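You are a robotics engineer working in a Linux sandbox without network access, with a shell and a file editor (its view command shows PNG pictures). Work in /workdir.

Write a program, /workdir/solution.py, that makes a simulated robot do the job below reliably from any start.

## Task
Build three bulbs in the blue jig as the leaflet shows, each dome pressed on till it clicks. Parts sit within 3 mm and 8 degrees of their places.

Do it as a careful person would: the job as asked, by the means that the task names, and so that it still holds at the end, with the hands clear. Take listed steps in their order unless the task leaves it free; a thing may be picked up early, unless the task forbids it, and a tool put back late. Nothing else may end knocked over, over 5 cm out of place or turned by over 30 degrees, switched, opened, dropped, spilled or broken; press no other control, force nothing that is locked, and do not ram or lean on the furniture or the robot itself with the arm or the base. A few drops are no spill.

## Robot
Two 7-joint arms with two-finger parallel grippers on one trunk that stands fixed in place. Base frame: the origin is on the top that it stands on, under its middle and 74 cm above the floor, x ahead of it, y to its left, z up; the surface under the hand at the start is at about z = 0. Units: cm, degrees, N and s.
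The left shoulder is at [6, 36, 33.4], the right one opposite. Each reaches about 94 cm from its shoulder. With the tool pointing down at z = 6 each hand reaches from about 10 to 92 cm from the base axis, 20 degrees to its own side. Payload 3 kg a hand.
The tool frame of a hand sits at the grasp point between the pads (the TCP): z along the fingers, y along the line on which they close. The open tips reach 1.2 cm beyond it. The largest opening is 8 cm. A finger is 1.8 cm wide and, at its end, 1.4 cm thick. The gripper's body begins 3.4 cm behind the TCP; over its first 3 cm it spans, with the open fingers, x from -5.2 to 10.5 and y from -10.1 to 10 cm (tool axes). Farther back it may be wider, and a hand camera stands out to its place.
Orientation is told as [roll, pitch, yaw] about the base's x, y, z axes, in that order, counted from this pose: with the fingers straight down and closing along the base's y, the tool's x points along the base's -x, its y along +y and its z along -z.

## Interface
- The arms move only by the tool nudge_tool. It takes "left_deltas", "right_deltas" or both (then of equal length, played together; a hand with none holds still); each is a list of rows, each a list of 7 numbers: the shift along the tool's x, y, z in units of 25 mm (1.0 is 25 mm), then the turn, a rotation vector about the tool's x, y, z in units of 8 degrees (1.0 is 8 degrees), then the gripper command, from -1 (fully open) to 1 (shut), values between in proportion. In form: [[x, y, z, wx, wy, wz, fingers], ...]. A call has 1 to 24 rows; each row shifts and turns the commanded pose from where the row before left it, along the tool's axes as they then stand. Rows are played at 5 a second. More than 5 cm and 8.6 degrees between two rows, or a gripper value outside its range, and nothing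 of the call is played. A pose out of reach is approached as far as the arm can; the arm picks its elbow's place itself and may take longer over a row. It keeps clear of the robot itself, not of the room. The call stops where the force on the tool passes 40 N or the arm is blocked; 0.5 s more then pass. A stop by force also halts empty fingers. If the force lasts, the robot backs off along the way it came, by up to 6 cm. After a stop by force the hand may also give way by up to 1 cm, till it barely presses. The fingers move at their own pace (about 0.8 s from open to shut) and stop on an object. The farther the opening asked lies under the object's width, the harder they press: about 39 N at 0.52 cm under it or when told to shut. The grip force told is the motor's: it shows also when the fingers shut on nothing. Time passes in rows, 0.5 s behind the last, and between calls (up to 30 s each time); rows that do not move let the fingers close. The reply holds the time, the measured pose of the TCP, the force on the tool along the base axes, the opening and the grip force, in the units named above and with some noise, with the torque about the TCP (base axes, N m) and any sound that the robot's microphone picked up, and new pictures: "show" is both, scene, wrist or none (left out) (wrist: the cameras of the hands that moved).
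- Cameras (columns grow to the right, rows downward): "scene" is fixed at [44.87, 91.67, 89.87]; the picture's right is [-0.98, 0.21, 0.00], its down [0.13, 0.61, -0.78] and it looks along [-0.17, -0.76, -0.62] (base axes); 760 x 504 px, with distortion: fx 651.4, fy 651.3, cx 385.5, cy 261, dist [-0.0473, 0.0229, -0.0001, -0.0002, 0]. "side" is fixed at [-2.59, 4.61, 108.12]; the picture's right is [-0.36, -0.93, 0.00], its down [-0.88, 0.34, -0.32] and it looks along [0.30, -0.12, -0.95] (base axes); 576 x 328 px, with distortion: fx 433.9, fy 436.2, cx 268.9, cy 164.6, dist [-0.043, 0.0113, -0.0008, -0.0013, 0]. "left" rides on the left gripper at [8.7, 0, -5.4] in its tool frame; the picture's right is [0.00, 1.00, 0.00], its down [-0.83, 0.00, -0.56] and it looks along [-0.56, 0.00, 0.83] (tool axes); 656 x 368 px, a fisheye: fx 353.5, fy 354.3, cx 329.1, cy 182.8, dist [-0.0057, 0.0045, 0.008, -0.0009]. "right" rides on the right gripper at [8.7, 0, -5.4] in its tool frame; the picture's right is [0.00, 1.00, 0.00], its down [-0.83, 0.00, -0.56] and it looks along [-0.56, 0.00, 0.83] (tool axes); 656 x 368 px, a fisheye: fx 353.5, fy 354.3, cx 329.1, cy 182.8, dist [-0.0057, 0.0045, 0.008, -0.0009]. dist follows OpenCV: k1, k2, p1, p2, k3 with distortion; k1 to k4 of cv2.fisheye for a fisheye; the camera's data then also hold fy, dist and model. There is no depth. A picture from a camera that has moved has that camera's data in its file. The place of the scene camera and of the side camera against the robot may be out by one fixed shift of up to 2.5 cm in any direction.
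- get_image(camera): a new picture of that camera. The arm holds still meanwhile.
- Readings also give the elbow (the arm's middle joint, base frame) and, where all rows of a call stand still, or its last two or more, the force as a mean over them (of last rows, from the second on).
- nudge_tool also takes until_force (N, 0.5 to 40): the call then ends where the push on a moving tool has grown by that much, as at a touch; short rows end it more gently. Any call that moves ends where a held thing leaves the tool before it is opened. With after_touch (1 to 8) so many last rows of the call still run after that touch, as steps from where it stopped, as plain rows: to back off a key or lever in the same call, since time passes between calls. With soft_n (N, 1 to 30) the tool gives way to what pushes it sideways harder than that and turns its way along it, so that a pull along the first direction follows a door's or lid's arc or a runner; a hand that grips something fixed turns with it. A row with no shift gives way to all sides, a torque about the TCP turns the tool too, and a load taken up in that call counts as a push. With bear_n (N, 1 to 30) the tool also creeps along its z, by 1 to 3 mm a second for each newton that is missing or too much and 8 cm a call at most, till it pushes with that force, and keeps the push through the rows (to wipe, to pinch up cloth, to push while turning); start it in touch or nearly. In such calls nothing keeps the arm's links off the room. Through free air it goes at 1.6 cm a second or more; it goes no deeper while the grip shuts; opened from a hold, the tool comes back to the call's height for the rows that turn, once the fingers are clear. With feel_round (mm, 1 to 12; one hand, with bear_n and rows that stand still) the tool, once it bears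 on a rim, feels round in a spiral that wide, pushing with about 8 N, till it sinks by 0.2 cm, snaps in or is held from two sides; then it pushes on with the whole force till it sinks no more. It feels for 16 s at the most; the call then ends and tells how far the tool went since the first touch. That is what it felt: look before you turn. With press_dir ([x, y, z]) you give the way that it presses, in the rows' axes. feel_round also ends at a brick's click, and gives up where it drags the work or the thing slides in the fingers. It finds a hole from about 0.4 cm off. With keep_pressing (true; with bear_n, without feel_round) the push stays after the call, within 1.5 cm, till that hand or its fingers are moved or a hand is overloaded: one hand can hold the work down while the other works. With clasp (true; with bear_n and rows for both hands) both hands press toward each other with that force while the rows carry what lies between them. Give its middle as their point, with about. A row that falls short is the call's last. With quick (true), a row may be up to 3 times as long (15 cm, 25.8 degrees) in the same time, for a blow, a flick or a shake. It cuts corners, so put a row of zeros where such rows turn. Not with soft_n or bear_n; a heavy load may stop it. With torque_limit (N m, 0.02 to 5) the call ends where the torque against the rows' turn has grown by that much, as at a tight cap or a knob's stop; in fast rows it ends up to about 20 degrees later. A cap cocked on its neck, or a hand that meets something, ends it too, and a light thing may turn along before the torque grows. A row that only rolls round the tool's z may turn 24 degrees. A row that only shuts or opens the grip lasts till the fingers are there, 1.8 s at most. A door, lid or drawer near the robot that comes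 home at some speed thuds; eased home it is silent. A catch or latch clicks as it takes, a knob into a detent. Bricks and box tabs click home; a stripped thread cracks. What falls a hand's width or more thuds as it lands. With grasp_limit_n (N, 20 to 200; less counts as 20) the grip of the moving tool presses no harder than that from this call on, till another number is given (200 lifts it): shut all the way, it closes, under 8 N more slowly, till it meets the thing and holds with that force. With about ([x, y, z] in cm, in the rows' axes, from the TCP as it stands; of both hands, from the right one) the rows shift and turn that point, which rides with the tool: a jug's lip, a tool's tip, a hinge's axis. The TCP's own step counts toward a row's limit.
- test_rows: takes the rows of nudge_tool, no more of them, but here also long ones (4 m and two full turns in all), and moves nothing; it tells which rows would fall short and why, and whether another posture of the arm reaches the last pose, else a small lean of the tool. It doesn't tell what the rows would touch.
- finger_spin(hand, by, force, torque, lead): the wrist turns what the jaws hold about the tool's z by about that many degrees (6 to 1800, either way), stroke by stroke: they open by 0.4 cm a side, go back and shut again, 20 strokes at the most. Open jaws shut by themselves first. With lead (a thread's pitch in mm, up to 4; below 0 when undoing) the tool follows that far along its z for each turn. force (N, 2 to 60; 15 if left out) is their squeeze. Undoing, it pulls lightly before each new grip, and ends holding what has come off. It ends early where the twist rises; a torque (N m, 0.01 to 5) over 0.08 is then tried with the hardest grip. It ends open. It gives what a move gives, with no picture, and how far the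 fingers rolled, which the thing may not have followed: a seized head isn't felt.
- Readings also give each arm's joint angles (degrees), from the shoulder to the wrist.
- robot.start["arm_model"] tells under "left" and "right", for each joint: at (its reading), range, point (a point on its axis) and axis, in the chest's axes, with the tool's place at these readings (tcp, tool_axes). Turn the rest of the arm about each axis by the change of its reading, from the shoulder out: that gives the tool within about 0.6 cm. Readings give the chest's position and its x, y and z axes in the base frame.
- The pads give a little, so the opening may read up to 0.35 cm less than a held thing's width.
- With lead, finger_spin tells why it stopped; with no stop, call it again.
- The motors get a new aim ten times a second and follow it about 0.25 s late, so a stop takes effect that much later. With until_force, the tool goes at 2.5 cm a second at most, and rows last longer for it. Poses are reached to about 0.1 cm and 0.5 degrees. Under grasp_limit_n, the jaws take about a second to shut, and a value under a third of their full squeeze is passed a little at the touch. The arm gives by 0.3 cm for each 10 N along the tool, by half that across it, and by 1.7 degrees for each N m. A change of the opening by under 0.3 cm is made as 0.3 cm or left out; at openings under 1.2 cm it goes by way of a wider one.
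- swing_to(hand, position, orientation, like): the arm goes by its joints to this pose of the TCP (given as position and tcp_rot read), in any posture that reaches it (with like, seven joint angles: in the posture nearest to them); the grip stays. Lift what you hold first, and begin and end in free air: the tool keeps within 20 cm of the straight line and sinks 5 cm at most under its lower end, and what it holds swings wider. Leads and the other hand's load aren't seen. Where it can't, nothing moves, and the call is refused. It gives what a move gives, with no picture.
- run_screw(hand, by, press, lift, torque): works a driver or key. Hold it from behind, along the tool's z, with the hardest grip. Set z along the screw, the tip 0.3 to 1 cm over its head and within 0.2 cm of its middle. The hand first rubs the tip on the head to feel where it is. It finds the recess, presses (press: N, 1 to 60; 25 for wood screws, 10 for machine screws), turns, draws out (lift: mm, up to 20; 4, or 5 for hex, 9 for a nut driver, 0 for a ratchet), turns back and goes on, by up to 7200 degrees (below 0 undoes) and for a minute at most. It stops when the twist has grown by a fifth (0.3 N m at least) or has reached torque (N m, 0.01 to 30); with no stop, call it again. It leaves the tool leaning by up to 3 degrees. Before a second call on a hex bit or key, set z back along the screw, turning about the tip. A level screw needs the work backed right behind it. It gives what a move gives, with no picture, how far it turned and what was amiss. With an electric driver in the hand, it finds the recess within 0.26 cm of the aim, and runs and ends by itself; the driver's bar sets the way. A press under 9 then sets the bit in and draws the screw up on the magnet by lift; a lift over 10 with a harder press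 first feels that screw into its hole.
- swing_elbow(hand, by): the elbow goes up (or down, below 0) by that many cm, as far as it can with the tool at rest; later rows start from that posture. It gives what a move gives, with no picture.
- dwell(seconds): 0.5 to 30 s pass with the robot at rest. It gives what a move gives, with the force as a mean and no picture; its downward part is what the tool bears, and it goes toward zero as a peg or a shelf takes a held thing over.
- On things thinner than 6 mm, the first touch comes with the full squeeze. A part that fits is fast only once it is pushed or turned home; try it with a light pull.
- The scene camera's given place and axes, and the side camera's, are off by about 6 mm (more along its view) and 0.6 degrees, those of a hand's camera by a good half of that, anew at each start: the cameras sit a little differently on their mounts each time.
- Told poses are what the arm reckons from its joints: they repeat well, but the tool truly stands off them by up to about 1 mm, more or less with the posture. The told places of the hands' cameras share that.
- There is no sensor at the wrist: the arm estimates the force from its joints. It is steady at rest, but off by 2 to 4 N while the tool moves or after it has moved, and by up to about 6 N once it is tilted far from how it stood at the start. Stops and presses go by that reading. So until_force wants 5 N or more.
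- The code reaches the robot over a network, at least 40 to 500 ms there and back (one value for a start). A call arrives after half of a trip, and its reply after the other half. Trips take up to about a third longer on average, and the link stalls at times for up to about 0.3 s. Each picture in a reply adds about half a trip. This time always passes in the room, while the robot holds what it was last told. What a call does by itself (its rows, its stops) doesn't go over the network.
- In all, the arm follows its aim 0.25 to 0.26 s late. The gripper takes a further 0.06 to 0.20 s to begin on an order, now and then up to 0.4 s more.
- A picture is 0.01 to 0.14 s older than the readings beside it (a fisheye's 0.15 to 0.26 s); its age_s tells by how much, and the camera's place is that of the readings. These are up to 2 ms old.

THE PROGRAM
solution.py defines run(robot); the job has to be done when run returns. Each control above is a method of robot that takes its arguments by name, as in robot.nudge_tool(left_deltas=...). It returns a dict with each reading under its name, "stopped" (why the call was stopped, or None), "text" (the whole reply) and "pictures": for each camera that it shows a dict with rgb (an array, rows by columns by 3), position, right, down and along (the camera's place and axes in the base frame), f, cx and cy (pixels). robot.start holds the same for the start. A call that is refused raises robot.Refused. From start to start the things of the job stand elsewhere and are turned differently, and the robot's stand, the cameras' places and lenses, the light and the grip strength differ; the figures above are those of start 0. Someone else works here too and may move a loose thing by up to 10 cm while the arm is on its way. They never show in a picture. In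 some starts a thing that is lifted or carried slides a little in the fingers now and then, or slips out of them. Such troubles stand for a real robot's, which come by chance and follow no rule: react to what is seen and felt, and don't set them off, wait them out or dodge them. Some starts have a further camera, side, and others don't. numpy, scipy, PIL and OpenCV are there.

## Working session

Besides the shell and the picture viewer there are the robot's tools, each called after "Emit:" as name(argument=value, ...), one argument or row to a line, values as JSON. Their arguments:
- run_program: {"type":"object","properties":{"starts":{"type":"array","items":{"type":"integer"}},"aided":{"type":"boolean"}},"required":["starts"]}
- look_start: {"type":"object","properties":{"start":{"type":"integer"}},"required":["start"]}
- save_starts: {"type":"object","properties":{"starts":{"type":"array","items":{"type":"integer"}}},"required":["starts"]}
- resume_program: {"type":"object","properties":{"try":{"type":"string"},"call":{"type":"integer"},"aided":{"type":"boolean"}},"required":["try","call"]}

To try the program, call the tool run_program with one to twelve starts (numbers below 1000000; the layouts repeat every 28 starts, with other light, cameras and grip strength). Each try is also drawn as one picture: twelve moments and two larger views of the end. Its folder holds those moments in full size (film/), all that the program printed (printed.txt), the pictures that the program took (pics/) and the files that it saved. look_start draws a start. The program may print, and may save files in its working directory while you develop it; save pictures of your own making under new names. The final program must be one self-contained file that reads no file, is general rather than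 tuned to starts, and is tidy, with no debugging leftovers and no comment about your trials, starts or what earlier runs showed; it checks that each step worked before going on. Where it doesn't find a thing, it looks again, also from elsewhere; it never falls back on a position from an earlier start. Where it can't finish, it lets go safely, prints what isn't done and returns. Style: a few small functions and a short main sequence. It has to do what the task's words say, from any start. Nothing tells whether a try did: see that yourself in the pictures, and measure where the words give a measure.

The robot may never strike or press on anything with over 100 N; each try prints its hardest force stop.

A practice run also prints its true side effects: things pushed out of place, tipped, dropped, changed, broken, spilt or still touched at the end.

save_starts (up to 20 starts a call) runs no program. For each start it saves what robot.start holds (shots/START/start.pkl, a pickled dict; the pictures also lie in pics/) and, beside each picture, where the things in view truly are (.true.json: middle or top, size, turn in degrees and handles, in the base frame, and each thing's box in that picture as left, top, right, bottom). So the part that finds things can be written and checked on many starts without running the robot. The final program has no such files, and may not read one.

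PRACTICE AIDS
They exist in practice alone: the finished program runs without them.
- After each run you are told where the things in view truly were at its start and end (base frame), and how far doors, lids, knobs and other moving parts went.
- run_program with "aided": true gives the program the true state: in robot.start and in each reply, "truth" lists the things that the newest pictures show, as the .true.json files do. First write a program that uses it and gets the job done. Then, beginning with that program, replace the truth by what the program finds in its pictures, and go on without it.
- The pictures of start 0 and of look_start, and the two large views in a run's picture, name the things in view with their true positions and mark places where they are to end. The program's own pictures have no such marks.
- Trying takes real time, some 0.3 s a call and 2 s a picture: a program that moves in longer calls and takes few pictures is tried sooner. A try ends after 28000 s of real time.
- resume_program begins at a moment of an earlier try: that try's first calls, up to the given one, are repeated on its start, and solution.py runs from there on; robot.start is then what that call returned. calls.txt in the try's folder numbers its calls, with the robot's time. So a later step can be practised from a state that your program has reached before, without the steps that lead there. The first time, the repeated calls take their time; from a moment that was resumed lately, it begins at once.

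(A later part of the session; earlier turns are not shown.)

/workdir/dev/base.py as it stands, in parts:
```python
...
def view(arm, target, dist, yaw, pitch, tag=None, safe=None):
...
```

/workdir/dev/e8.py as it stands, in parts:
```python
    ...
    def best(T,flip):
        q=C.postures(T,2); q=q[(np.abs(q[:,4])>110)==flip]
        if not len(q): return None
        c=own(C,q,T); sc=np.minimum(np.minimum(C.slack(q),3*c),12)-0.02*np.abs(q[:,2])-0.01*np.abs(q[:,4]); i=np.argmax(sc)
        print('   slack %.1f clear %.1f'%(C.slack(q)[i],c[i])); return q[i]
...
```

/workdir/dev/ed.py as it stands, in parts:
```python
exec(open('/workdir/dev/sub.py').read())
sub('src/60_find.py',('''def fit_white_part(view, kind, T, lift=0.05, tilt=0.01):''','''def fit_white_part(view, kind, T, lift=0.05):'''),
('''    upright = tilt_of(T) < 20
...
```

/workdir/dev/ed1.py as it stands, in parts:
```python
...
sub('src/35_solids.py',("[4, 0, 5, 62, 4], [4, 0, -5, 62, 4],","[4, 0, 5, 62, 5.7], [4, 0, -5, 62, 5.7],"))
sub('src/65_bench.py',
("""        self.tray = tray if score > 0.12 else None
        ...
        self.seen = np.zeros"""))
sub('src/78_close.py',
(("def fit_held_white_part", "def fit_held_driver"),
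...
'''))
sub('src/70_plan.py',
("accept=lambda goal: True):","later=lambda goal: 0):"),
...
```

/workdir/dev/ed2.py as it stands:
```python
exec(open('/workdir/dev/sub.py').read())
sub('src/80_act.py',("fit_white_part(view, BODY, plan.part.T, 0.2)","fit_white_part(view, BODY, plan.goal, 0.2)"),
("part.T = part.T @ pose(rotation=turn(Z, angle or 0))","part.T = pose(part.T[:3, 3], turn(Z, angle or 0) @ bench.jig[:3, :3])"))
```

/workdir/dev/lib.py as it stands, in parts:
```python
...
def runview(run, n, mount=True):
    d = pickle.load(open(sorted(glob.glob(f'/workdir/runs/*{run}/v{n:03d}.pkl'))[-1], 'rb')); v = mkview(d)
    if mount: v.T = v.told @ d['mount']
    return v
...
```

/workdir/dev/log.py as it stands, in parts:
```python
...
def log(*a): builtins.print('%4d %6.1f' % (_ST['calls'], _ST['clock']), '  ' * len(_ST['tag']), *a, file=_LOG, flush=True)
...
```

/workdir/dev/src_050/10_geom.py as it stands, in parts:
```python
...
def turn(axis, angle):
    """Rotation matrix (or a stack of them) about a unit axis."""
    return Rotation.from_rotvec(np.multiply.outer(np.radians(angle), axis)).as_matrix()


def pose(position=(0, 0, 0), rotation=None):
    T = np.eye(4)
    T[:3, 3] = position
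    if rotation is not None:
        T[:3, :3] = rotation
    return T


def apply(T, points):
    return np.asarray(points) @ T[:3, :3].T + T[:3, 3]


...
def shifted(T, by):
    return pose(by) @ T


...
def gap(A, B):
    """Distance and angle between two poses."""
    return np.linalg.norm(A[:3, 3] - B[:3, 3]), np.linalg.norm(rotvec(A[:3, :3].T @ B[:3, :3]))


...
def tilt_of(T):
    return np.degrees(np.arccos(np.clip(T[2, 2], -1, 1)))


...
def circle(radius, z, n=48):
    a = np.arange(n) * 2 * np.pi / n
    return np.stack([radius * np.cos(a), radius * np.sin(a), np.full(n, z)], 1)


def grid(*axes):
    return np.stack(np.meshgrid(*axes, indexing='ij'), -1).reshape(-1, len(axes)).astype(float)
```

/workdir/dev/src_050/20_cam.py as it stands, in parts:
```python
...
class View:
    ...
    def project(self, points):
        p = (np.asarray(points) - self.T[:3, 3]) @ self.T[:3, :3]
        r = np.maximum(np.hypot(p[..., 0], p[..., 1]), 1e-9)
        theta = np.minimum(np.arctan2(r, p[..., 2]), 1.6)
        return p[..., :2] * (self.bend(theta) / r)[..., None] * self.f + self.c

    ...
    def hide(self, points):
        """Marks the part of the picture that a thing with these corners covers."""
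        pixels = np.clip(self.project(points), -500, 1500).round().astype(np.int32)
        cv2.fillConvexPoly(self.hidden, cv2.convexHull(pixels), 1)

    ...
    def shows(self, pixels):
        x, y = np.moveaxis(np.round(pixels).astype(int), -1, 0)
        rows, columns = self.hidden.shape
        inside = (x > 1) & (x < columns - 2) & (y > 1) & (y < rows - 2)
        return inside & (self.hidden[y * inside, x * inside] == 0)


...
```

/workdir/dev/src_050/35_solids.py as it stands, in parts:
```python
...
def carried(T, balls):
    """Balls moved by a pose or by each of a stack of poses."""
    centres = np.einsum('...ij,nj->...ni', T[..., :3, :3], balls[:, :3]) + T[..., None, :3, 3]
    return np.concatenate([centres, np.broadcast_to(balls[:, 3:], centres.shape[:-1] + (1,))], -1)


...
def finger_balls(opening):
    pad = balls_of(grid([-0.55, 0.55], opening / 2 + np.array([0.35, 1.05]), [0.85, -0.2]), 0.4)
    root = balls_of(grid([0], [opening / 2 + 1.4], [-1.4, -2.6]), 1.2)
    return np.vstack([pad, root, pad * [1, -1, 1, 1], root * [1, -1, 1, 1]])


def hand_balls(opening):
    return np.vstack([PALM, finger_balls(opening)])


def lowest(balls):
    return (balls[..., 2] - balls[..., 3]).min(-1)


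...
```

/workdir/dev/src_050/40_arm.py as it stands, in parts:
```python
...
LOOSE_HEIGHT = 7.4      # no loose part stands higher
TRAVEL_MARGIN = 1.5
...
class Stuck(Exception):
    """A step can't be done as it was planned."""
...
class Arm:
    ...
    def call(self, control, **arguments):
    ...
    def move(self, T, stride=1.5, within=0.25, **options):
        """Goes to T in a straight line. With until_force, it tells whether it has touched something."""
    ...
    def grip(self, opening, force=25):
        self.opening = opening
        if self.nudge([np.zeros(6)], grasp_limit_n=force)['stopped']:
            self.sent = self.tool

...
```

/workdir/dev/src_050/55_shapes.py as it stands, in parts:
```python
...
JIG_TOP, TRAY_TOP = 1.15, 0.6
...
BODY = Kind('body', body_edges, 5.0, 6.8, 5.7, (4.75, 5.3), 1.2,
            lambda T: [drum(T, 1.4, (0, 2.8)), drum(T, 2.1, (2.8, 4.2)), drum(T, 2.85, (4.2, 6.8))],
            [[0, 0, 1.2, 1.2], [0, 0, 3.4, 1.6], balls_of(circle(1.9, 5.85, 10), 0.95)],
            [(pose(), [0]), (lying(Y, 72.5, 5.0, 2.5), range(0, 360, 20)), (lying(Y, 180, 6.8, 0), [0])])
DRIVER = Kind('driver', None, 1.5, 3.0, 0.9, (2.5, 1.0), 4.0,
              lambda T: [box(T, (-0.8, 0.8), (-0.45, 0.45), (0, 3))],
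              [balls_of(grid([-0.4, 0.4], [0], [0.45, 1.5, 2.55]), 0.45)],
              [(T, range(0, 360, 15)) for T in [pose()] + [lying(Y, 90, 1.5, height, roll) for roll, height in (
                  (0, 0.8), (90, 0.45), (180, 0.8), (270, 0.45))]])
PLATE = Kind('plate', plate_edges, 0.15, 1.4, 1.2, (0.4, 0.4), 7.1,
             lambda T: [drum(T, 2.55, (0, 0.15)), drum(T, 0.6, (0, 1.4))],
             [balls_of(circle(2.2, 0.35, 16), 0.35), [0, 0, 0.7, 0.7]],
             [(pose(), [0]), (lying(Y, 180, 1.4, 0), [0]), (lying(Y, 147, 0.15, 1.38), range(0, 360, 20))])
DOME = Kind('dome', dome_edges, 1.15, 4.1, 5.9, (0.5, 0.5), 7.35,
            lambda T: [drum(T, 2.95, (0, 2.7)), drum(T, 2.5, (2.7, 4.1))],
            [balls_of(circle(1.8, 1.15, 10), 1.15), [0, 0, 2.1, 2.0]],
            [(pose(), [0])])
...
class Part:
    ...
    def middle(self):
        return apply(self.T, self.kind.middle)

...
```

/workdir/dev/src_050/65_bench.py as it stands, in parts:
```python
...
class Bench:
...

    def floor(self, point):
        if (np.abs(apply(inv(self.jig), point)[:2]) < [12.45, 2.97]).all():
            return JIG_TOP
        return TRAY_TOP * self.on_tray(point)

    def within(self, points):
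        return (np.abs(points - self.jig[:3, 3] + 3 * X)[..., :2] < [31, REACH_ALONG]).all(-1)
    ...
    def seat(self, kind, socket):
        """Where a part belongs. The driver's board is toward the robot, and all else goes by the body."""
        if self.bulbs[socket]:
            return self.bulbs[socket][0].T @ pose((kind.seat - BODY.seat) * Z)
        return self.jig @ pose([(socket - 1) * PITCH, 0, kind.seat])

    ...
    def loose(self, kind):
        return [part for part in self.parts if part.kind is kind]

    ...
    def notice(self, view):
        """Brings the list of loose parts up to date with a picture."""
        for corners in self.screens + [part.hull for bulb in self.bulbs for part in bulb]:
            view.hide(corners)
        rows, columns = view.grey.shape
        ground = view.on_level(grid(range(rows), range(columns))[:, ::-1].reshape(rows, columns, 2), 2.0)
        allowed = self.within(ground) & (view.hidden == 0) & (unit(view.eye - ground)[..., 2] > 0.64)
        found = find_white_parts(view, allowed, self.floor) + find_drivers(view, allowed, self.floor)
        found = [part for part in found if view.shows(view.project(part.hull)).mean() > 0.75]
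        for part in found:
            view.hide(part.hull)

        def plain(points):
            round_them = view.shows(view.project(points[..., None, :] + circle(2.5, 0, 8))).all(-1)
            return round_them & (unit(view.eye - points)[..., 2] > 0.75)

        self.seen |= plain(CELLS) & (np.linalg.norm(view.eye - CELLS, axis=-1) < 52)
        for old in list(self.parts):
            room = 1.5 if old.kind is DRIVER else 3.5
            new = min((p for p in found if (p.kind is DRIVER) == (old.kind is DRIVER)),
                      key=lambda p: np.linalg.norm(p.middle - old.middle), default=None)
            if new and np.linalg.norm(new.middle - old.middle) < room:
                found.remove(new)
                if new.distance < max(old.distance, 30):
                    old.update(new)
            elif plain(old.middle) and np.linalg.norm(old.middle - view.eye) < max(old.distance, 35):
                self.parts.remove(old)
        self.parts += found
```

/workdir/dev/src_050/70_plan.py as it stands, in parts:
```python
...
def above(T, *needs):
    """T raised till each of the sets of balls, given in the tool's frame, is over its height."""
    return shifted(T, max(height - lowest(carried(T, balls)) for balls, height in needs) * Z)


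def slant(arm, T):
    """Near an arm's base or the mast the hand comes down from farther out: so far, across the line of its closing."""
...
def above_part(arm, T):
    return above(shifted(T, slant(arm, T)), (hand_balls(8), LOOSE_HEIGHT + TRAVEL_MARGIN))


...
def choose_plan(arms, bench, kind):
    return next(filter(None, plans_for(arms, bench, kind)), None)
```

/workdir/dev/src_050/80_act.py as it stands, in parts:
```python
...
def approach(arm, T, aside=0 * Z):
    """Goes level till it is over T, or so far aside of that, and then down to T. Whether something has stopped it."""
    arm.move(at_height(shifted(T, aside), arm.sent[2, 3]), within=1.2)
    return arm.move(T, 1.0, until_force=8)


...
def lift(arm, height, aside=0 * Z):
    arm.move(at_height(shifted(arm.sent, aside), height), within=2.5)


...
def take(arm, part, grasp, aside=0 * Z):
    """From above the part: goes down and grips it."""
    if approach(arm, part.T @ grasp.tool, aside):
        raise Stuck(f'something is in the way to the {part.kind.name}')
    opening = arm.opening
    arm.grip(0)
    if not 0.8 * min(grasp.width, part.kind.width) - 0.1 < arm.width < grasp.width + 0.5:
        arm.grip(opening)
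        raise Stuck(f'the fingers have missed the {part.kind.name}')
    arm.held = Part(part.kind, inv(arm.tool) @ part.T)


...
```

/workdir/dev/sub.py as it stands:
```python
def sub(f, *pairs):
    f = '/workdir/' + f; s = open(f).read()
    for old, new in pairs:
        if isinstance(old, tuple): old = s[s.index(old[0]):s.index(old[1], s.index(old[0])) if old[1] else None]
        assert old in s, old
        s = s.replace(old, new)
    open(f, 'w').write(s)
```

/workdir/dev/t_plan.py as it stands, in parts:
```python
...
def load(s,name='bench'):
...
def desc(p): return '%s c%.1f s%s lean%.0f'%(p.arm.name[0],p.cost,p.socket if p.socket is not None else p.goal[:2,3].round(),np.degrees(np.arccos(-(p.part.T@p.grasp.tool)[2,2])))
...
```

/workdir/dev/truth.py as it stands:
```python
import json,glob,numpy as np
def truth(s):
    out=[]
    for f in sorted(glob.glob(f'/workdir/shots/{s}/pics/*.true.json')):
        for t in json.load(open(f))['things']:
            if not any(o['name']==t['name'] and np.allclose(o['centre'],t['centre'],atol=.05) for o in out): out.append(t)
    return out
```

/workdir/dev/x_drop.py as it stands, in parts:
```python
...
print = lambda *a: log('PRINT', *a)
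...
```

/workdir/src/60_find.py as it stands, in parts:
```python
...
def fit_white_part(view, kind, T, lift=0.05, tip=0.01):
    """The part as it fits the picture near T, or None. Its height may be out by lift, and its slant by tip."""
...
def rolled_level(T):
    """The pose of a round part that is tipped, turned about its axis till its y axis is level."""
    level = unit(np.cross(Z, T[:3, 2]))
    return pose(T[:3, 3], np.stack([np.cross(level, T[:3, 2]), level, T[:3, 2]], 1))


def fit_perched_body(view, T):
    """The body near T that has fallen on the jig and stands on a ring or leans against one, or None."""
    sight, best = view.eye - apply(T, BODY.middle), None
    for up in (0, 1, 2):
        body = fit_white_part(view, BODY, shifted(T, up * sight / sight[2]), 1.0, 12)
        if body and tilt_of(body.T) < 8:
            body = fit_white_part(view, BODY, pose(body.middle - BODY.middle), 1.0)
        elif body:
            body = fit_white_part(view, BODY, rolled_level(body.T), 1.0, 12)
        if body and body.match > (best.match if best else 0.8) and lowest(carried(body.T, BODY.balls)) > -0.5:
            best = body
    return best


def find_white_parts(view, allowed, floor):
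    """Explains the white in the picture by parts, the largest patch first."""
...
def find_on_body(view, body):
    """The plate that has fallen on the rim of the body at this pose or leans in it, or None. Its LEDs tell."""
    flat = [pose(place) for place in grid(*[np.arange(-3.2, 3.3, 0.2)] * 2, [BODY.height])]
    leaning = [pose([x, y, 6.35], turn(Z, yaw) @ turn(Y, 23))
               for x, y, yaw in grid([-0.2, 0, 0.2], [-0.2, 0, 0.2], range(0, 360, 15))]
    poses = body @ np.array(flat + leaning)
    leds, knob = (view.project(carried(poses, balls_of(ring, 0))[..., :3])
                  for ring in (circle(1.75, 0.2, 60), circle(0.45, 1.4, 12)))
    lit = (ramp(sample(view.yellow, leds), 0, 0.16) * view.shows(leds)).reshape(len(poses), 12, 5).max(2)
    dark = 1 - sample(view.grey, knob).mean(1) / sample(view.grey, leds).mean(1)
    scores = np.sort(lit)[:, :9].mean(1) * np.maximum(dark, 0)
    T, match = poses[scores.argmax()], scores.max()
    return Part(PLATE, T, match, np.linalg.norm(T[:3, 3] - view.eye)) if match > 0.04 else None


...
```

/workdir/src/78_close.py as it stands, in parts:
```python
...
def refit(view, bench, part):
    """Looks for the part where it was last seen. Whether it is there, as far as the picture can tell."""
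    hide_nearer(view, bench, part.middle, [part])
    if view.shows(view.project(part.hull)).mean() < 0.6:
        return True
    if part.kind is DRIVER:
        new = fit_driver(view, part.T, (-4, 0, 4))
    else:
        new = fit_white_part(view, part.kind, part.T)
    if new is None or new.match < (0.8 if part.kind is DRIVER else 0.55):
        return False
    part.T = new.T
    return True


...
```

```bash
cd /workdir && cat > dev/ed3.py <<'EOF'
exec(open('/workdir/dev/sub.py').read())
sub('src/60_find.py',('if match > 0.04 else None','if match > 0.1 else None'),
('''            body = fit_white_part(view, BODY, rolled_level(body.T), 1.0, 12)
''','''            body = fit_white_part(view, BODY, body.T, 1.0, 12)
'''),
('''            best = body
    return best
''','''            best = body
    if best and not best.upright:
        best.T = rolled_level(best.T)
    return best
'''))
sub('src/65_bench.py',
('''    def floor(self, point):
''','''    def floor(self, point):
        """The height of what lies under the point: a seated body's rim, the jig, the tray or the top."""
        rims = [apply(bulb[0].T, BODY.height * Z) for bulb in self.bulbs if bulb]
        if point[2] > 7 and any(np.linalg.norm(point - rim) < 4.6 for rim in rims):
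            return BODY.seat + BODY.height
'''),
('''        for corners in self.screens + [part.hull for bulb in self.bulbs for part in bulb]:
            view.hide(corners)
''','''        fallen = list(filter(None, (find_on_body(view, bulb[0].T) for bulb in self.bulbs if 0 < len(bulb) < 3)))
        for corners in self.screens + [part.hull for part in sum(self.bulbs, fallen)]:
            view.hide(corners)
'''),
('''        found = [part for part in found if view.shows(view.project(part.hull)).mean() > 0.75]
''','''        found = [part for part in found if view.shows(view.project(part.hull)).mean() > 0.75] + fallen
'''))
sub('src/70_plan.py',
('''    return above(shifted(T, slant(arm, T)), (hand_balls(8), LOOSE_HEIGHT + TRAVEL_MARGIN))
''','''    height = max(LOOSE_HEIGHT + TRAVEL_MARGIN, lowest(carried(T, hand_balls(8))) + 3.6)
    return above(shifted(T, slant(arm, T)), (hand_balls(8), height))
'''))
sub('src/78_close.py',
('''    if view.shows(view.project(part.hull)).mean() < 0.6:
''','''    if view.shows(view.project(part.hull)).mean() < 0.6 or bench.floor(part.middle) > JIG_TOP:
'''))
EOF
python3 dev/ed3.py; cat > dev/t_perch3.py <<'EOF'
__name__='x'
exec(open('/workdir/dev/t_plan.py').read())
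for s,n,kind in ((489,34,BODY),(494,25,BODY),(494,27,BODY),(486,166,PLATE),(487,106,PLATE),(492,99,PLATE),(493,111,PLATE),(490,89,PLATE)):
    arms,b,d=load(s,'last'); v=runview(f'050_start{s}',n)
    b.parts=[p for p in b.parts if np.linalg.norm(p.middle[:2]-b.jig[:2,3])>12 or p.kind is not kind]
    if kind is PLATE:
        b.parts=[p for p in b.parts if p.kind is not PLATE]; b.bulbs=[bu[:2] for bu in b.bulbs]
    old=list(b.parts); b.notice(v); new=[p for p in b.parts if p not in old and p.kind is kind and p.middle[2]>4]
    b.parts=[p for p in b.parts if p.kind is not kind or p in new[:1]]
    t=time.process_time(); p=choose_plan(arms,b,kind)
    print(s,n,[(q.middle.round(1),round(tilt_of(q.T))) for q in new],p and (type(p).__name__,p.part.kind.name,p.part.middle.round(1),desc(p) if isinstance(p,Plan) else '', isinstance(p,Plan) and lowest(carried(p.part.T@p.grasp.tool,finger_balls(0))).round(2)),'%.0fs'%(time.process_time()-t))
EOF
python3 dev/t_perch3.py | sed 's/array//g; s/np.float64//g'; tail -n +$(grep -n "NOTE drop driver" runs/050_start485/log.txt | tail -1 | cut -d: -f1) runs/050_start485/log.txt | cut -c1-180 | grep -v " pic " | head -60
```

```text
489 34 [(([ 29.3, -38.5,   5.3]), 53)] ('Plan', 'body', ([ 29.3, -38.5,   5.3]), 'r c12.6 s[ 46. -68.] lean0', (4.92)) 2s
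494 25 [(([ 25.4, -66.5,   8.1]), 6)] ('Plan', 'body', ([ 25.4, -66.5,   8.1]), 'r c3.3 s2 lean6', (7.71)) 1s
494 27 [(([ 25.3, -66.4,   8.1]), 0)] ('Plan', 'body', ([ 25.3, -66.4,   8.1]), 'r c2.7 s2 lean0', (7.82)) 1s
486 166 [(([29. , -4.4,  8.2]), 0), (([ 29.1, -13.1,   7.7]), 23)] ('Plan', 'plate', ([29. , -4.4,  8.2]), 'l c3.2 s0 lean0', (8.35)) 0s
487 106 [(([ 30.6, -44.4,   8.2]), 0), (([ 29.6, -61. ,   8.2]), 0)] ('Plan', 'plate', ([ 30.6, -44.4,   8.2]), 'r c9.5 s2 lean0', (8.35)) 0s
492 99 [(([ 29.4, -34.6,   8.2]), 0), (([ 29.4, -43. ,   8.2]), 0)] ('Plan', 'plate', ([ 29.4, -34.6,   8.2]), 'l c5.3 s0 lean18', (8.44)) 1s
493 111 [(([ 30.3, -22.7,   8.2]), 0)] ('Plan', 'plate', ([ 30.3, -22.7,   8.2]), 'l c3.4 s1 lean0', (8.35)) 0s
490 89 [(([24.1,  9.9,  8.2]), 0), (([24. , -8.3,  8.2]), 0)] ('Plan', 'plate', ([24.1,  9.9,  8.2]), 'r c3.2 s0 lean0', (8.35)) 0s
 210  412.7  NOTE drop driver [31.  2. 14.]
 211  414.4  !   thud [29.72 -2.57 14.16] w 1.5 foot 10.46
 213  417.3  PRINT Trying again, as staged slip.
 213  417.3  recover  
 215  420.5    search   [body driver plate dome] [29.72 -2.55 14.15] 36
 215  420.5  check  <plan right <driver [29.23 -4.19  4.  ] yaw-89 tilt0.0 m0.98 d23> cost2.0 sock0 goal[29.23 -4.19  4.  ] g[  0.   0. 180.]>
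 218  424.6    INBODY None TRUE [0.97 7.39 0.8 ] 82 -48.0 [0.0, 1.6]
 224  436.1    press = -1.00 
 224  436.1    STUCK the driver isn't in its body
 224  436.1  PRINT Trying again, as the driver isn't in its body.
 224  436.1  recover  
 225  437.4    search   [body driver plate dome] [29.19 -4.15 13.46] 36
 231  446.9  inspect   <driver [34.92 30.97  0.  ] yaw148 tilt0.0 m0.96 d26>
 234  452.3  pick  <plan right <driver [34.97 30.83  0.  ] yaw151 tilt0.0 m0.95 d23> cost2.0 sock0 goal[29.23 -4.19  4.  ] g[  0.   0. 180.]>
 238  460.0    REFIT driver True moved [-0.05  0.03  0.  ] err [-0.08  0.06  0.  ] tilt 0.0/0 yaw 151/151.0
 244  474.8  insert  <plan right <driver [34.92 30.86  0.  ] yaw151 tilt0.0 m0.95 d23> cost2.0 sock0 goal[29.23 -4.19  4.  ] g[  0.   0. 180.]>
 246  476.2    HELD driver m0.91 w0.80 prior err [ 0.04 -0.01 -0.05] err [ 0.07 -0.06 -0.04] tilt 0.2/1 yaw -89/-89.0
 246  476.2    SEAT shift [ 0.01 -0.1   0.  ] err [ 0.09 -0.04 -0.  ] REL [0.02 0.02 0.04]
 252  486.6  check  <plan right <driver [29.23 -4.19  4.  ] yaw-89 tilt0.0 m0.95 d23> cost2.0 sock0 goal[29.24 -4.29  4.  ] g[  0.   0. 180.]>
 255  490.2    INBODY [0.02 0.03 5.8 ] axis [0. 0. 1.] m0.90 TRUE [-0.03 -0.01  5.5 ] 0 -89.0 [4.0, 7.0]
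 260  500.4      ! row 5   F by as muc  [29.33 -4.24  8.17] w 0.0 
 261  502.2    press = -0.03 
 261  502.2  inspect   <driver [25.85 35.04  0.  ] yaw10 tilt0.0 m0.99 d25>
 264  511.5  pick  <plan right <driver [25.88 35.01  0.  ] yaw11 tilt0.0 m0.98 d23> cost11.7 sockNone goal[46.22 29.01  0.  ] g[ 28.  -0. 178.]>
 269  523.9    REFIT driver True moved [0.11 0.03 0.  ] err [0.18 0.04 0.  ] tilt 0.0/0 yaw 12/11.0
 273  533.2  set_down  <plan right <driver [25.98 35.04  0.  ] yaw12 tilt0.0 m0.98 d23> cost11.7 sockNone goal[46.22 29.01  0.  ] g[ 28.  -0. 178.]>
 277  540.4    HELD driver m0.93 w0.82 prior err [ 0.19  0.02 -0.06] err [ 0.16  0.01 -0.07] tilt 0.3/1 yaw -120/-120.0
 280  547.2    ! row 8   F by as muc  [46.19 28.91  3.65] w 0.82 foot -0.02
 282  550.1  inspect   <driver [46.22 29.01  0.  ] yaw-120 tilt0.0 m0.98 dinf>
 285  554.1  pick  <plan left <driver [46.44 29.2   0.  ] yaw-120 tilt0.0 m0.95 d23> cost1.6 sock1 goal[ 29.22 -12.99   4.  ] g[0. 0. 0.]>
 292  572.2    REFIT driver True moved [-0.02  0.16  0.  ] err [0.02 0.16 0.  ] tilt 0.0/0 yaw -121/-120.0
 298  585.9  insert  <plan left <driver [46.42 29.36  0.  ] yaw-121 tilt0.0 m0.95 d23> cost1.6 sock1 goal[ 29.22 -12.99   4.  ] g[0. 0. 0.]>
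 300  587.3    HELD driver m0.88 w0.80 prior err [0.17 0.05 0.01] err [ 0.21 -0.03  0.02] tilt 0.0/0 yaw -90/-90.0
 300  587.3    SEAT shift [-0.05  0.21  0.  ] err [ 0.21 -0.03 -0.  ] REL [ 0.    0.   -0.02]
 306  597.7  check  <plan left <driver [ 29.22 -12.99   4.  ] yaw-90 tilt0.0 m0.95 d23> cost1.6 sock1 goal[ 29.17 -12.79   4.  ] g[0. 0. 0.]>
 309  601.5    INBODY [-0.06  0.08  5.8 ] axis [0. 0. 1.] m0.88 TRUE [-0.02 -0.01  5.5 ] 0 -90.0 [4.0, 7.0]
 314  611.7      ! row 5  F by as much  [ 29.16 -12.78   8.18] w 0.0 
 315  613.5    press = -0.02 
 315  613.5  inspect   <plate [ 41.47 -22.61  -0.01] yaw0 tilt0.0 m1.00 d41>
 318  619.6  pick  <plan right <plate [ 41.4  -22.61   0.03] yaw0 tilt0.0 m1.00 d22> cost3.1 sockNone goal[ 46.22 -52.99   0.  ] g[-0.  0. 30.]>
 325  638.2    REFIT plate True moved [ 0.03 -0.12 -0.03] err [ 0.03 -0.03 -0.  ] tilt 0.0/0 yaw 0/-106.0
 329  648.9  set_down  <plan right <plate [ 41.43 -22.73  -0.  ] yaw0 tilt0.0 m1.00 d22> cost3.1 sockNone goal[ 46.22 -52.99   0.  ] g[-0.  0. 30.]>
 333  654.2    HELD plate m0.94 w1.08 prior err [-0.05  0.01  0.01] err [-0.1   0.    0.18] tilt 0.4/0 yaw -60/-166.0
 336  661.5    ! row 8   F by as muc  [ 46.08 -52.87   1.62] w 1.08 foot -0.15
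 338  664.7  inspect   <plate [ 26.38 -35.43  -0.01] yaw0 tilt0.0 m1.00 d45>
 342  672.2  pick  <plan right <plate [ 26.36 -35.38   0.01] yaw0 tilt0.0 m1.00 d21> cost10.9 sockNone goal[12.22 13.01  0.  ] g[ 0.  0. 45.]>
 348  686.5    REFIT plate True moved [-0.06 -0.06 -0.02] err [-0.   -0.04 -0.01] tilt 0.0/0 yaw 0/-1.0
 350  690.8    ! row 4   the arm was blocked (arm near the robot  [ 26.3  -35.41   7.27] w 3.29 
 350  690.8    STUCK something is in the way to the plate
 350  690.8  PRINT Trying again, as something is in the way to the plate.
 350  690.8  recover  
 351  692.3    search   [body driver plate dome] [ 26.3  -35.41   7.27] 36
 351  692.3  inspect   <plate [ 26.3  -35.44  -0.01] yaw0 tilt0.0 m1.00 d21>
 356  705.5  pick  <plan left <plate [ 26.32 -35.41   0.01] yaw0 tilt0.0 m1.00 d21> cost9.3 sockNone goal[42.22 -0.99  0.  ] g[ -21.   -9. -134.]>
 364  729.1    REFIT plate True moved [-0.08  0.13 -0.03] err [-0.06  0.12 -0.02] tilt 0.0/0 yaw -0/-1.0
 368  739.0  set_down  <plan left <plate [ 26.24 -35.28  -0.02] yaw-0 tilt0.0 m1.00 d21> cost9.3 sockNone goal[42.22 -0.99  0.  ] g[ -21.   -9. -134.]>
 372  745.9    HELD plate m0.72 w1.08 prior err [ 0.03  0.05 -0.05] err [0.07 0.01 0.07] tilt 0.8/0 yaw 90/89.0
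 375  753.3    ! row 8  F by as much  [42.13 -0.97  1.72] w 1.08 foot -0.17
 377  756.6  inspect   <driver [29.05  2.21  0.45] yaw-50 tilt90.0 m0.99 d38>
 380  762.4  pick  <plan right <driver [28.95  2.19  0.45] yaw-51 tilt90.0 m0.98 d22> cost13.0 sockNone goal[46.22 23.01  0.  ] g[ 31. -31.  86.]>
```

```bash
cd /workdir && cat > dev/ed3.py <<'EOF'
exec(open('/workdir/dev/sub.py').read())
sub('src/60_find.py',
('''    flat = [pose(place) for place in grid(*[np.arange(-3.2, 3.3, 0.2)] * 2, [BODY.height])]
''','''    flat = [pose(place) for out in np.arange(0.8, 3.3, 0.2) for place in circle(out, BODY.height, int(30 * out))]
'''))
EOF
python3 dev/ed3.py; python3 dev/t_perch.py 2>&1 | grep -v "Warn\|r=R\|return _" | sed 's/array//g; s/np.float64//g' | tail -10;  awk '$1>=380' runs/050_start485/log.txt | cut -c1-190 | grep -v " pic \|PRINT\|recover\|search" | head -44; grep -c "" runs/050_start485/log.txt; grep "F  *\[.*\(4[0-9]\|3[5-9]\)\." runs/050_start485/trace.txt | cut -c1-200 | head
```

```text
((486.0), (0.0)) 19 lost 0 m [0.13 0.25 0.58] tilt [0. 0. 0.] err [-0.03 -0.08  0.  ] [0.23 0.32 0.  ]
((486.0), (20.0)) 16 lost 2 m [0.11 0.25 0.28] tilt [23. 23. 23.] err [ 0.14  0.07 -0.01] [0.36 0.2  0.01]
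((487.0), (0.0)) 30 lost 3 m [0.15 0.22 0.39] tilt [ 0. 23. 23.] err [-3.03  0.18 -0.51] [3.46 0.58 0.51]
((487.0), (20.0)) 17 lost 1 m [0.18 0.23 0.39] tilt [23. 23. 23.] err [-0.06  0.05 -0.41] [0.26 0.22 0.41]
((487.0), (31.0)) 4 lost 2 m [0.22 0.23 0.25] tilt [23. 23. 23.] err [-0.05 -0.05 -0.81] [0.06 0.25 0.81]
((490.0), (0.0)) 18 lost 0 m [0.17 0.28 0.62] tilt [0. 0. 0.] err [ 0.12 -0.1   0.  ] [0.31 0.31 0.  ]
((492.0), (25.0)) 10 lost 2 m [0.16 0.18 0.2 ] tilt [23. 23. 23.] err [-0.13 -0.01 -0.01] [0.18 0.1  0.01]
((492.0), (26.0)) 3 lost 0 m [0.17 0.18 0.19] tilt [23. 23. 23.] err [-0.07  0.03 -0.01] [0.08 0.1  0.01]
((492.0), (28.0)) 5 lost 1 m [0.14 0.17 0.2 ] tilt [23. 23. 23.] err [-0.17  0.03 -0.01] [0.18 0.1  0.01]
((493.0), (0.0)) 13 lost 0 m [0.14 0.28 0.52] tilt [0. 0. 0.] err [-0.04  0.06  0.  ] [0.24 0.25 0.  ]
 380  762.4  pick  <plan right <driver [28.95  2.19  0.45] yaw-51 tilt90.0 m0.98 d22> cost13.0 sockNone goal[46.22 23.01  0.  ] g[ 31. -31.  86.]>
 387  782.2    REFIT driver True moved [ 0.18 -0.06  0.  ] err [ 0.04 -0.07 -0.35] tilt 90.0/82 yaw -48/-48.0
 389  788.6    ! row 9   F by as muc  [31.59  4.32  2.08] w 2.49 
 389  788.6    STUCK something is in the way to the driver
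 390  790.6  inspect   <driver [29.13  2.13  0.45] yaw-48 tilt90.0 m0.98 d22>
 393  796.6  pick  <plan left <driver [29.17  2.19  0.45] yaw-50 tilt90.0 m0.98 d21> cost14.0 sockNone goal[46.22 23.01  0.  ] g[ 31. -31.  86.]>
 402  823.5    REFIT driver True moved [-0.12  0.07  0.  ] err [-0.02  0.04 -0.35] tilt 90.0/82 yaw -49/-48.0
 404  829.8    ! row 9  F by as much  [31.57  4.49  2.08] w 3.69 
 404  829.8    STUCK something is in the way to the driver
 405  831.9  inspect   <driver [29.05  2.26  0.45] yaw-49 tilt90.0 m0.98 d21>
 409  840.2  pick  <plan left <driver [28.95  2.16  0.45] yaw-50 tilt90.0 m0.98 d22> cost13.8 sockNone goal[46.22 31.01  0.  ] g[ 47.  47. -81.]>
 414  850.4    REFIT driver True moved [-0.12 -0.01  0.  ] err [-0.21 -0.09 -0.35] tilt 90.0/82 yaw -50/-48.0
 416  856.6    ! row 9  F by as much  [31.03  3.97  2.13] w 2.51 
 416  856.6    STUCK something is in the way to the driver
 417  858.8  inspect   <driver [28.84  2.14  0.45] yaw-50 tilt90.0 m0.98 d22>
 421  867.8  pick  <plan right <driver [28.94  2.16  0.45] yaw-50 tilt90.0 m0.98 d22> cost14.1 sockNone goal[46.22 23.01  0.  ] g[ 47.  47. -81.]>
 428  886.4    REFIT driver True moved [-0.01 -0.07  0.  ] err [-0.1  -0.16 -0.35] tilt 90.0/82 yaw -51/-48.0
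 430  892.6    ! row 9   the force on the tool passed its limit   [31.16  3.91  2.11] w 2.49 
 430  892.6    STUCK something is in the way to the driver
 431  894.7  inspect   <driver [28.93  2.09  0.45] yaw-51 tilt90.0 m0.98 d22>
 434  902.9  drag  <stroke right <driver [29.11  2.17  0.45] yaw-44 tilt90.0 m0.98 d21> T[30.04  2.82  2.34][-13.1  17.   74.2] [ 4.33 -2.5   0.  ]>
 439  916.2    ! row 3   F by as muc  [30.07  2.87  2.68] w 0.0 
 442  923.7  inspect   <driver [33.34 -0.33  0.45] yaw-44 tilt90.0 m0.98 d21>
 445  927.2    STUCK the driver is gone
 446  929.8  inspect   <driver [32.01  3.8   0.45] yaw120 tilt90.0 m0.99 d20>
 449  935.1  pick  <plan right <driver [29.39  2.31  0.45] yaw-61 tilt90.0 m0.98 d21> cost13.3 sockNone goal[46.22 31.01  0.  ] g[ 31. -31.  86.]>
 453  943.3    REFIT driver True moved [-0.05 -0.07  0.  ] err [ 0.04 -0.01 -0.25] tilt 90.0/82 yaw -60/-59.0
 455  949.6    ! row 9   F by as muc  [32.24  3.92  2.08] w 2.51 
 455  949.6    STUCK something is in the way to the driver
 456  951.7  inspect   <driver [29.34  2.24  0.45] yaw-60 tilt90.0 m0.98 d21>
 459  957.4  pick  <plan left <driver [29.39  2.29  0.45] yaw-62 tilt90.0 m0.98 d21> cost14.0 sockNone goal[46.22 23.01  0.  ] g[ 31. -31.  86.]>
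 467  977.8    REFIT driver True moved [-0.13  0.07  0.  ] err [-0.02  0.08 -0.25] tilt 90.0/82 yaw -61/-59.0
 469  984.1    ! row 9  F by as much  [32.17  3.97  2.09] w 3.69 
 469  984.1    STUCK something is in the way to the driver
 470  986.2  inspect   <driver [29.26  2.36  0.45] yaw-61 tilt90.0 m0.98 d21>
 474  994.5  pick  <plan left <driver [29.22  2.3   0.45] yaw-62 tilt90.0 m0.98 d22> cost13.8 sockNone goal[46.22 31.01  0.  ] g[ 47.  47. -81.]>
 478 1003.9    REFIT driver True moved [-0.09  0.05  0.  ] err [-0.15  0.05 -0.25] tilt 90.0/82 yaw -62/-59.0
 480 1010.2    ! row 9  F by as much  [31.7   3.72  2.12] w 2.51 
 480 1010.2    STUCK something is in the way to the driver
 481 1012.3  inspect   <driver [29.13  2.35  0.45] yaw-62 tilt90.0 m0.98 d22>
 484 1020.3  pick  <plan right <driver [29.21  2.3   0.45] yaw-62 tilt90.0 m0.98 d22> cost14.2 sockNone goal[46.22 23.01  0.  ] g[ 47.  47. -81.]>
 491 1040.7    REFIT driver True moved [ 0.05 -0.06  0.  ] err [-0.03 -0.04 -0.25] tilt 90.0/82 yaw -61/-59.0
 493 1047.0    ! row 9   F by as muc  [31.79  3.65  2.1 ] w 2.51 
 493 1047.0    STUCK something is in the way to the driver
390
   6   15.0 find_jig r swing off1 T[ 35.85 -65.78  46.24][ -0.3  -0.1 -65.1] w8.00 F [-1.  1.  2.] [-44. -25.  -1. 125.  -1.  80.  21.]  
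  13   28.4 calibrate r swing off1 T[ 35.79 -65.81  46.2 ][ -0.1  -0.1 -65.2] w8.00 F [1. 1. 1.] [-44. -25.  -1. 125.  -0.  80.  20.]  
  16   37.9 calibrate l swing off6 T[ 31.27 -11.84  30.24][   0.4    0.2 -154.6] w8.00 F [1. 0. 1.] [ 46.   1.  16. 122.  -1.  57. -92.]  
  17   39.3 calibrate l swing off7 T[ 31.36 -11.84  22.36][   0.4    0.2 -154.6] w8.00 F [0. 1. 1.] [ 46.   7.  17. 127.  -3.  46. -90.]  
  21   45.9 calibrate l swing off6 T[26.29 -7.24 19.08][  0.    0.5 -64.7] w8.00 F [-0. -0.  0.] [ 34.   1.  31. 141.  -1.  39.   1.]  
  30   65.2 calibrate r swing off1 T[ 35.81 -65.77  46.24][  0.    0.  -65.1] w8.00 F [0. 0. 1.] [-44. -25.  -1. 125.  -0.  80.  20.]  
  31   67.8 calibrate r swing off0 T[ 27.29 -11.04  30.22][  0.   0. -45.] w8.00 F [ 0. -1.  1.] [ 13. -46.  35. 158.  27.  66.  72.]  
  35   74.8 calibrate r swing off2 T[ 29.44 -12.64  20.26][-8.8 21.5 44.5] w8.00 F [-1.  1. -1.] [ 48. -12.  -3. 151.  -1.  64.   0.]  
  38   79.7 calibrate r swing off1 T[30.66 -8.7  12.64][-16.3  34.6 137.3] w8.00 F [-3.  1. -0.] [ 88.   5. -33. 147. -20.  54. -71.]  
  41   86.9  r swing off0 T[ 27.23 -11.05  30.25][  0.    0.1 -45.2] w8.00 F [-0.  3. -0.] [ 13. -46.  35. 158.  27.  66.  72.]  
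```

```bash
cd /workdir && awk '($1>=404 && $1<=409) || ($1>=434 && $1<=438) || ($1>=461 && $1<=464) || ($1>=474 && $1<=477)' runs/050_start484/trace.txt | cut -c1-200; awk '$1>=477' runs/050_start484/log.txt | cut -c1-190 | grep -v " pic \|PRINT\|recover\|search\|inspect" | head -24; sed -n '/    def move/,/    def look/p' src/40_arm.py
```

```text
 404  882.5 drag r swing off2 T[ 20.6  -37.02  10.26][ 23.4  -9.8 133.4] w0.00 F [ 2. -1. -0.] [  -7.   10.  -18.  160. -160.  -30.    1.]  
 405  883.3 drag r nudge n1 g0.00  T[ 20.65 -37.03  10.26][ 23.5  -9.7 133.3] w0.00 F [ 1. -1.  0.]   
 406  885.0 drag r nudge n3 g0.00 until=8 T[ 20.59 -37.06   7.79][ 23.5  -9.7 133.3] w0.00 F [ 2. -2.  3.]   
 407  886.6 drag r nudge n5 g0.00 until=6 T[ 20.59 -37.07   7.23][ 23.5  -9.7 133.3] w0.00 F [ 1. -1.  2.]  stopped in row 4 ( 
 408  887.5 drag r nudge n1 g0.00  T[ 20.6  -37.08   7.22][ 23.5  -9.7 133.3] w0.00 F [ 1. -2.  4.]   
 409  891.7 drag r nudge n17 g0.00 until=10 T[ 20.07 -36.05   7.16][ 23.5  -9.7 133.4] w0.00 F [ 2. -3.  6.]   
 434  985.8 drag l nudge n1 g0.00  T[ 20.73 -34.99  10.69][ -40.9  -16.9 -129.6] w0.00 F [ 1. -1.  2.]   
 435  987.6 drag l nudge n3 g0.00 until=8 T[ 20.74 -35.04   7.87][ -40.9  -16.9 -129.7] w0.00 F [ 1. -0.  3.]   
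 436  989.4 drag l nudge n5 g0.00 until=6 T[ 20.75 -35.02   7.21][ -40.9  -16.9 -129.6] w0.00 F [1. 0. 4.]  stopped in row 5 ( 
 437  990.3 drag l nudge n1 g0.00  T[ 20.75 -35.04   7.2 ][ -40.9  -16.9 -129.7] w0.00 F [1. 0. 6.]   
 438  994.5 drag l nudge n17 g0.00 until=10 T[ 18.42 -33.59   7.2 ][ -40.9  -17.  -129.6] w0.00 F [ 2. -0.  4.]   
 461 1070.0 drag l nudge n5 g0.00 until=8 T[ 21.23 -27.69   5.44][-38.8  39.1  83.7] w0.00 F [ 2. -0.  3.]   
 462 1071.8 drag l nudge n5 g0.00 until=6 T[ 21.26 -27.73   4.25][-38.8  39.1  83.7] w0.00 F [ 1. -1.  2.]   
 463 1072.7 drag l nudge n1 g0.00  T[ 21.26 -27.74   4.12][-38.8  39.1  83.7] w0.00 F [ 1. -0.  2.]   
 464 1076.7 drag l nudge n17 g0.00 until=10 T[ 21.25 -29.11   4.13][-38.8  39.1  83.7] w0.00 F [0. 0. 2.]   
 474 1114.3 drag l nudge n5 g0.00 until=8 T[ 23.55 -28.53   5.47][-39.3  39.   83.9] w0.00 F [2. 0. 2.]   
 475 1116.0 drag l nudge n5 g0.00 until=6 T[ 23.56 -28.51   4.3 ][-39.3  39.   83.9] w0.00 F [1. 1. 2.]   
 476 1117.0 drag l nudge n1 g0.00  T[ 23.58 -28.52   4.14][-39.3  39.   83.9] w0.00 F [1. 1. 2.]   
 477 1121.1 drag l nudge n17 g0.00 until=10 T[ 22.6  -30.24   4.18][-39.2  38.9  83.9] w0.00 F [0. 2. 2.]   
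 477 1121.1    STUCK the left hand didn't get to its place
 482 1139.4  drag  <stroke left <body [ 25.69 -31.28   1.1 ] yaw-154 tilt74.2 m0.95 d22> T[ 20.52 -34.35   7.2 ][ -40.9  -17.  -129.8] [0. 5. 0.]>
 495 1174.3  drag  <stroke left <body [ 25.95 -26.2    0.8 ] yaw-156 tilt72.4 m0.79 d24> T[ 21.18 -24.14   4.54][ 0. 20.  0.] [-0. -5.  0.]>
 502 1195.5    STUCK the left hand didn't get to its place
 507 1207.4  drag  <stroke left <body [ 25.69 -27.08   0.85] yaw-133 tilt72.6 m0.72 d23> T[ 22.48 -26.61   4.59][-15.7 -15.7 -89. ] [-0. -5.  0.]>
 515 1229.6    STUCK the left hand didn't get to its place
 520 1242.0  drag  <stroke left <body [ 25.74 -27.55   0.79] yaw-128 tilt72.3 m0.77 d23> T[ 22.75 -27.21   4.54][-15.7 -15.7 -89. ] [-0. -5.  0.]>
 528 1263.4    STUCK the left hand didn't get to its place
 533 1276.3  drag  <stroke left <body [ 25.7  -27.86   0.8 ] yaw-127 tilt72.4 m0.75 d23> T[ 22.79 -27.18   4.61][-27.4  27.4  86.9] [-0. -5.  0.]>
 541 1300.5    STUCK the left hand didn't get to its place
 546 1315.7  drag  <stroke left <body [ 25.63 -28.72   0.86] yaw-121 tilt72.7 m0.75 d23> T[ 23.12 -27.84   4.61][-39.   39.   83.7] [-0. -5.  0.]>
 554 1340.3    STUCK the left hand didn't get to its place
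 559 1353.9  drag  <stroke left <body [ 25.38 -29.65   0.85] yaw-120 tilt72.8 m0.73 d23> T[ 25.34 -29.29   4.58][-45.4  34.9  97.4] [-2.5  -4.33  0.  ]>
 567 1380.4    STUCK the left hand didn't get to its place
 572 1396.2  drag  <stroke left <body [ 25.36 -29.64   0.79] yaw-120 tilt72.4 m0.75 d23> T[ 25.32 -29.27   4.57][-45.4  34.9  97.4] [-2.5  -4.33  0.  ]>
 580 1420.7    STUCK the left hand didn't get to its place
 585 1437.0  drag  <stroke left <body [ 25.36 -29.65   0.86] yaw-120 tilt72.5 m0.76 d23> T[ 22.25 -34.44   7.06][ -23.5   -9.7 -133.3] [-0. -5.  0.]>
 591 1455.8    ! row 5  F by as much  [ 22.31 -34.51   7.1 ] w 0.0 
 593 1460.8    STUCK the left hand didn't get to its place
 598 1476.1  NOTE plan28s
 598 1476.1  drag  <stroke left <body [ 25.12 -30.9    0.85] yaw-101 tilt72.3 m0.75 d23> T[ 23.88 -37.05   7.06][ -23.5   -9.7 -133.3] [-2.5   4.33  0.  ]>
 605 1516.8    ! row 5  F by as much  [ 23.85 -37.13   7.2 ] w 0.0 
 612 1531.9  drag  <stroke left <body [ 25.7  -28.73   0.91] yaw-108 tilt72.5 m0.76 d23> T[ 26.79 -29.47   4.64][-10.5 -18.1 -59.4] [-2.5  -4.33  0.  ]>
 620 1559.6    STUCK the left hand didn't get to its place
    def move(self, T, stride=1.5, within=0.25, **options):
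        """Goes to T in a straight line. With until_force, it tells whether it has touched something."""
        distance, angle = gap(self.sent, T)
        n = int(np.clip(np.ceil(max(distance / stride, angle / 5)), 1, 24))
        way = [between(self.sent, T, i / n) for i in range(n + 1)]
        steps = [inv(a) @ b for a, b in zip(way, way[1:])]
        reply = self.nudge([np.r_[step[:3, 3], rotvec(step[:3, :3])] for step in steps], **options)
        touched = bool(reply['stopped']) and 'until_force' in options
        short = reply['stopped'] or any('out of reach' in key for key in reply) or gap(self.tool, T)[0] > 1.2
        self.sent = self.tool if short else T
        if self.held and not self.holds:
            raise Stuck(f'the {self.held.kind.name} has slipped out of the fingers')
        if not touched and (reply['stopped'] or gap(self.sent, T)[0] > within):
            raise Stuck(f"the {self.name} hand didn't get to its place")
        return touched

    def grip(self, opening, force=25):
        self.opening = opening
        if self.nudge([np.zeros(6)], grasp_limit_n=force)['stopped']:
            self.sent = self.tool

    def look(self):
```

```bash
cd /workdir && cat > dev/t_484.py <<'EOF'
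__name__='x'
exec(open('/workdir/dev/t_plan.py').read())
arms,b,d=load(484,'last'); print([(p.kind.name,p.middle.round()) for p in b.parts],[len(x) for x in b.bulbs],b.tray[:2,3])
body=b.loose(BODY)[0]
for foot,yaw in (([27.08,-37.76,2.03],174),([25.83,-30.84,1.04],-163),([25.95,-26.2,.8],-156)):
    body.T=pose(foot,turn(Z,yaw)@turn(Y,83 if yaw==174 else 73)); b.strokes=[]; out=[]
    for k in range(4):
        t=time.process_time(); p=choose_plan(arms,b,BODY)
        out.append((body.middle[:2].round(),None if p is None else (p.arm.name[0],p.shift[:2].round(1),p.start[2,3].round()) if isinstance(p,Stroke) else p.part.kind.name+' '+desc(p),round(time.process_time()-t)))
        if not isinstance(p,Stroke): break
        b.strokes.append((body.middle,p.shift)); body.T=shifted(body.T,p.shift*0.85)
    print(out,flush=True)
EOF
(python3 dev/t_484.py | sed 's/array//g; s/np.float64//g') ; grep -n "keep_out" src/*.py | cut -c1-170
```

```text
[('dome', ([ 41., -69.,   1.])), ('dome', ([ 51., -74.,   1.])), ('plate', ([  7., -69.,   0.])), ('driver', ([41., -5.,  2.])), ('plate', ([  7., -53.,   0.])), ('plate', ([ 32., -81.,   0.])), ('driver', ([ 16., -87.,   2.])), ('driver', ([ 46., -11.,   2.])), ('dome', ([ 20., -77.,   1.])), ('body', ([ 23., -33.,   2.]))] [1, 1, 0] [ 29.02 -14.  ]
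[(([ 22., -37.]), None, 16)]
[(([ 21., -32.]), ('l', ([-0., -5.]), (5.0)), 7), (([ 21., -36.]), ('l', ([-2.5, -4.3]), (7.0)), 13), (([ 19., -40.]), ('r', ([-0., -5.]), (7.0)), 11), (([ 19., -44.]), ('r', ([0., 5.]), (5.0)), 12)]
[(([ 22., -28.]), ('l', ([-0., -5.]), (4.0)), 6), (([ 22., -32.]), ('r', ([-0., -5.]), (4.0)), 5), (([ 22., -37.]), None, 15)]
src/40_arm.py:34:        self.keep_out = [drum(pose(self.base * [1, side, 1] - back * X), 10.45, (-5, height))   # for the hands
src/40_arm.py:133:        return np.min([clearance(links[:, 7:], solids) - 2, lowest(links[:, 7:]) - 1, clearance(fore, self.keep_out),
src/70_plan.py:74:    from_base = np.clip(2.5 - clearance(carried(T, finger_balls(0)), arm.keep_out), 0, 2.5) * unit(place - base)
src/70_plan.py:101:    if room < margin or clearance(carried(T, hand), arm.keep_out) < min(margin, 0):
src/70_plan.py:270:    room = clearance(balls_of(part.middle * [1, 1, 0] + 7 * Z + shifts, 0)[:, None], solids + arms[0].keep_out, 20.0)
```

```bash
cd /workdir && cat > dev/ed3.py <<'EOF'
exec(open('/workdir/dev/sub.py').read())
sub('src/80_act.py',
('''    """From above the part: goes down and grips it."""
    if approach(arm, part.T @ grasp.tool, aside):
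''','''    """From above the part: goes down and grips it. The fingers may meet what it rests on a little early."""
    T = part.T @ grasp.tool
    if approach(arm, T, aside) and gap(arm.tool, T)[0] > 0.45:
'''))
EOF
python3 dev/ed3.py
cat > dev/x_jig.py <<'EOF'

# ==== dev: let bodies and plates fall right over the jig
print = lambda *a: log('PRINT', *a)
_carry = carry; _DROP = {'n': {}, 'rng': None}
QUOTA = {'body': 2, 'plate': 2}
def carry(bench, plan):
    arm, kind = plan.arm, plan.part.kind
    if _DROP['rng'] is None: _DROP['rng'] = np.random.default_rng(int(abs(arm.mount[0, 3]) * 1e7))
    rng, n = _DROP['rng'], _DROP['n']
    _carry(bench, plan)
    if plan.socket is None or n.get(kind.name, 0) >= QUOTA.get(kind.name, 0) or rng.random() > 0.7: return
    n[kind.name] = n.get(kind.name, 0) + 1
    a, r = rng.uniform(0, 2 * np.pi), rng.uniform(0.3, 3.0 if kind is BODY else 2.2)
    off = r * np.array([np.cos(a), np.sin(a), 0]) + rng.uniform(0, 1.5) * Z
    arm.move(shifted(arm.sent, off), within=9)
    log('NOTE drop', kind.name, (arm.tool @ arm.held.T)[:3, 3].round(1), off)
    held = arm.held; arm.held = None
    arm.grip(min(arm.width + 0.9, 8)); arm.call('dwell', seconds=0.5); lift(arm, arm.sent[2, 3] + 4); arm.grip(0)
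    raise Stuck('staged slip')
_fa2 = fit_all
def fit_all(arms, bench, kind):
    if kind is DRIVER:
        for i, bulb in enumerate(bench.bulbs): bulb.append(Part(DRIVER, bench.seat(DRIVER, i)))
    elif kind is not DOME: _fa2(arms, bench, kind)
    else: log('NOTE done')
LIMIT = 1300
EOF
./mk.sh dev/log.py dev/x_jig.py && bash dev/imp.sh
```

```text
imports ok
```

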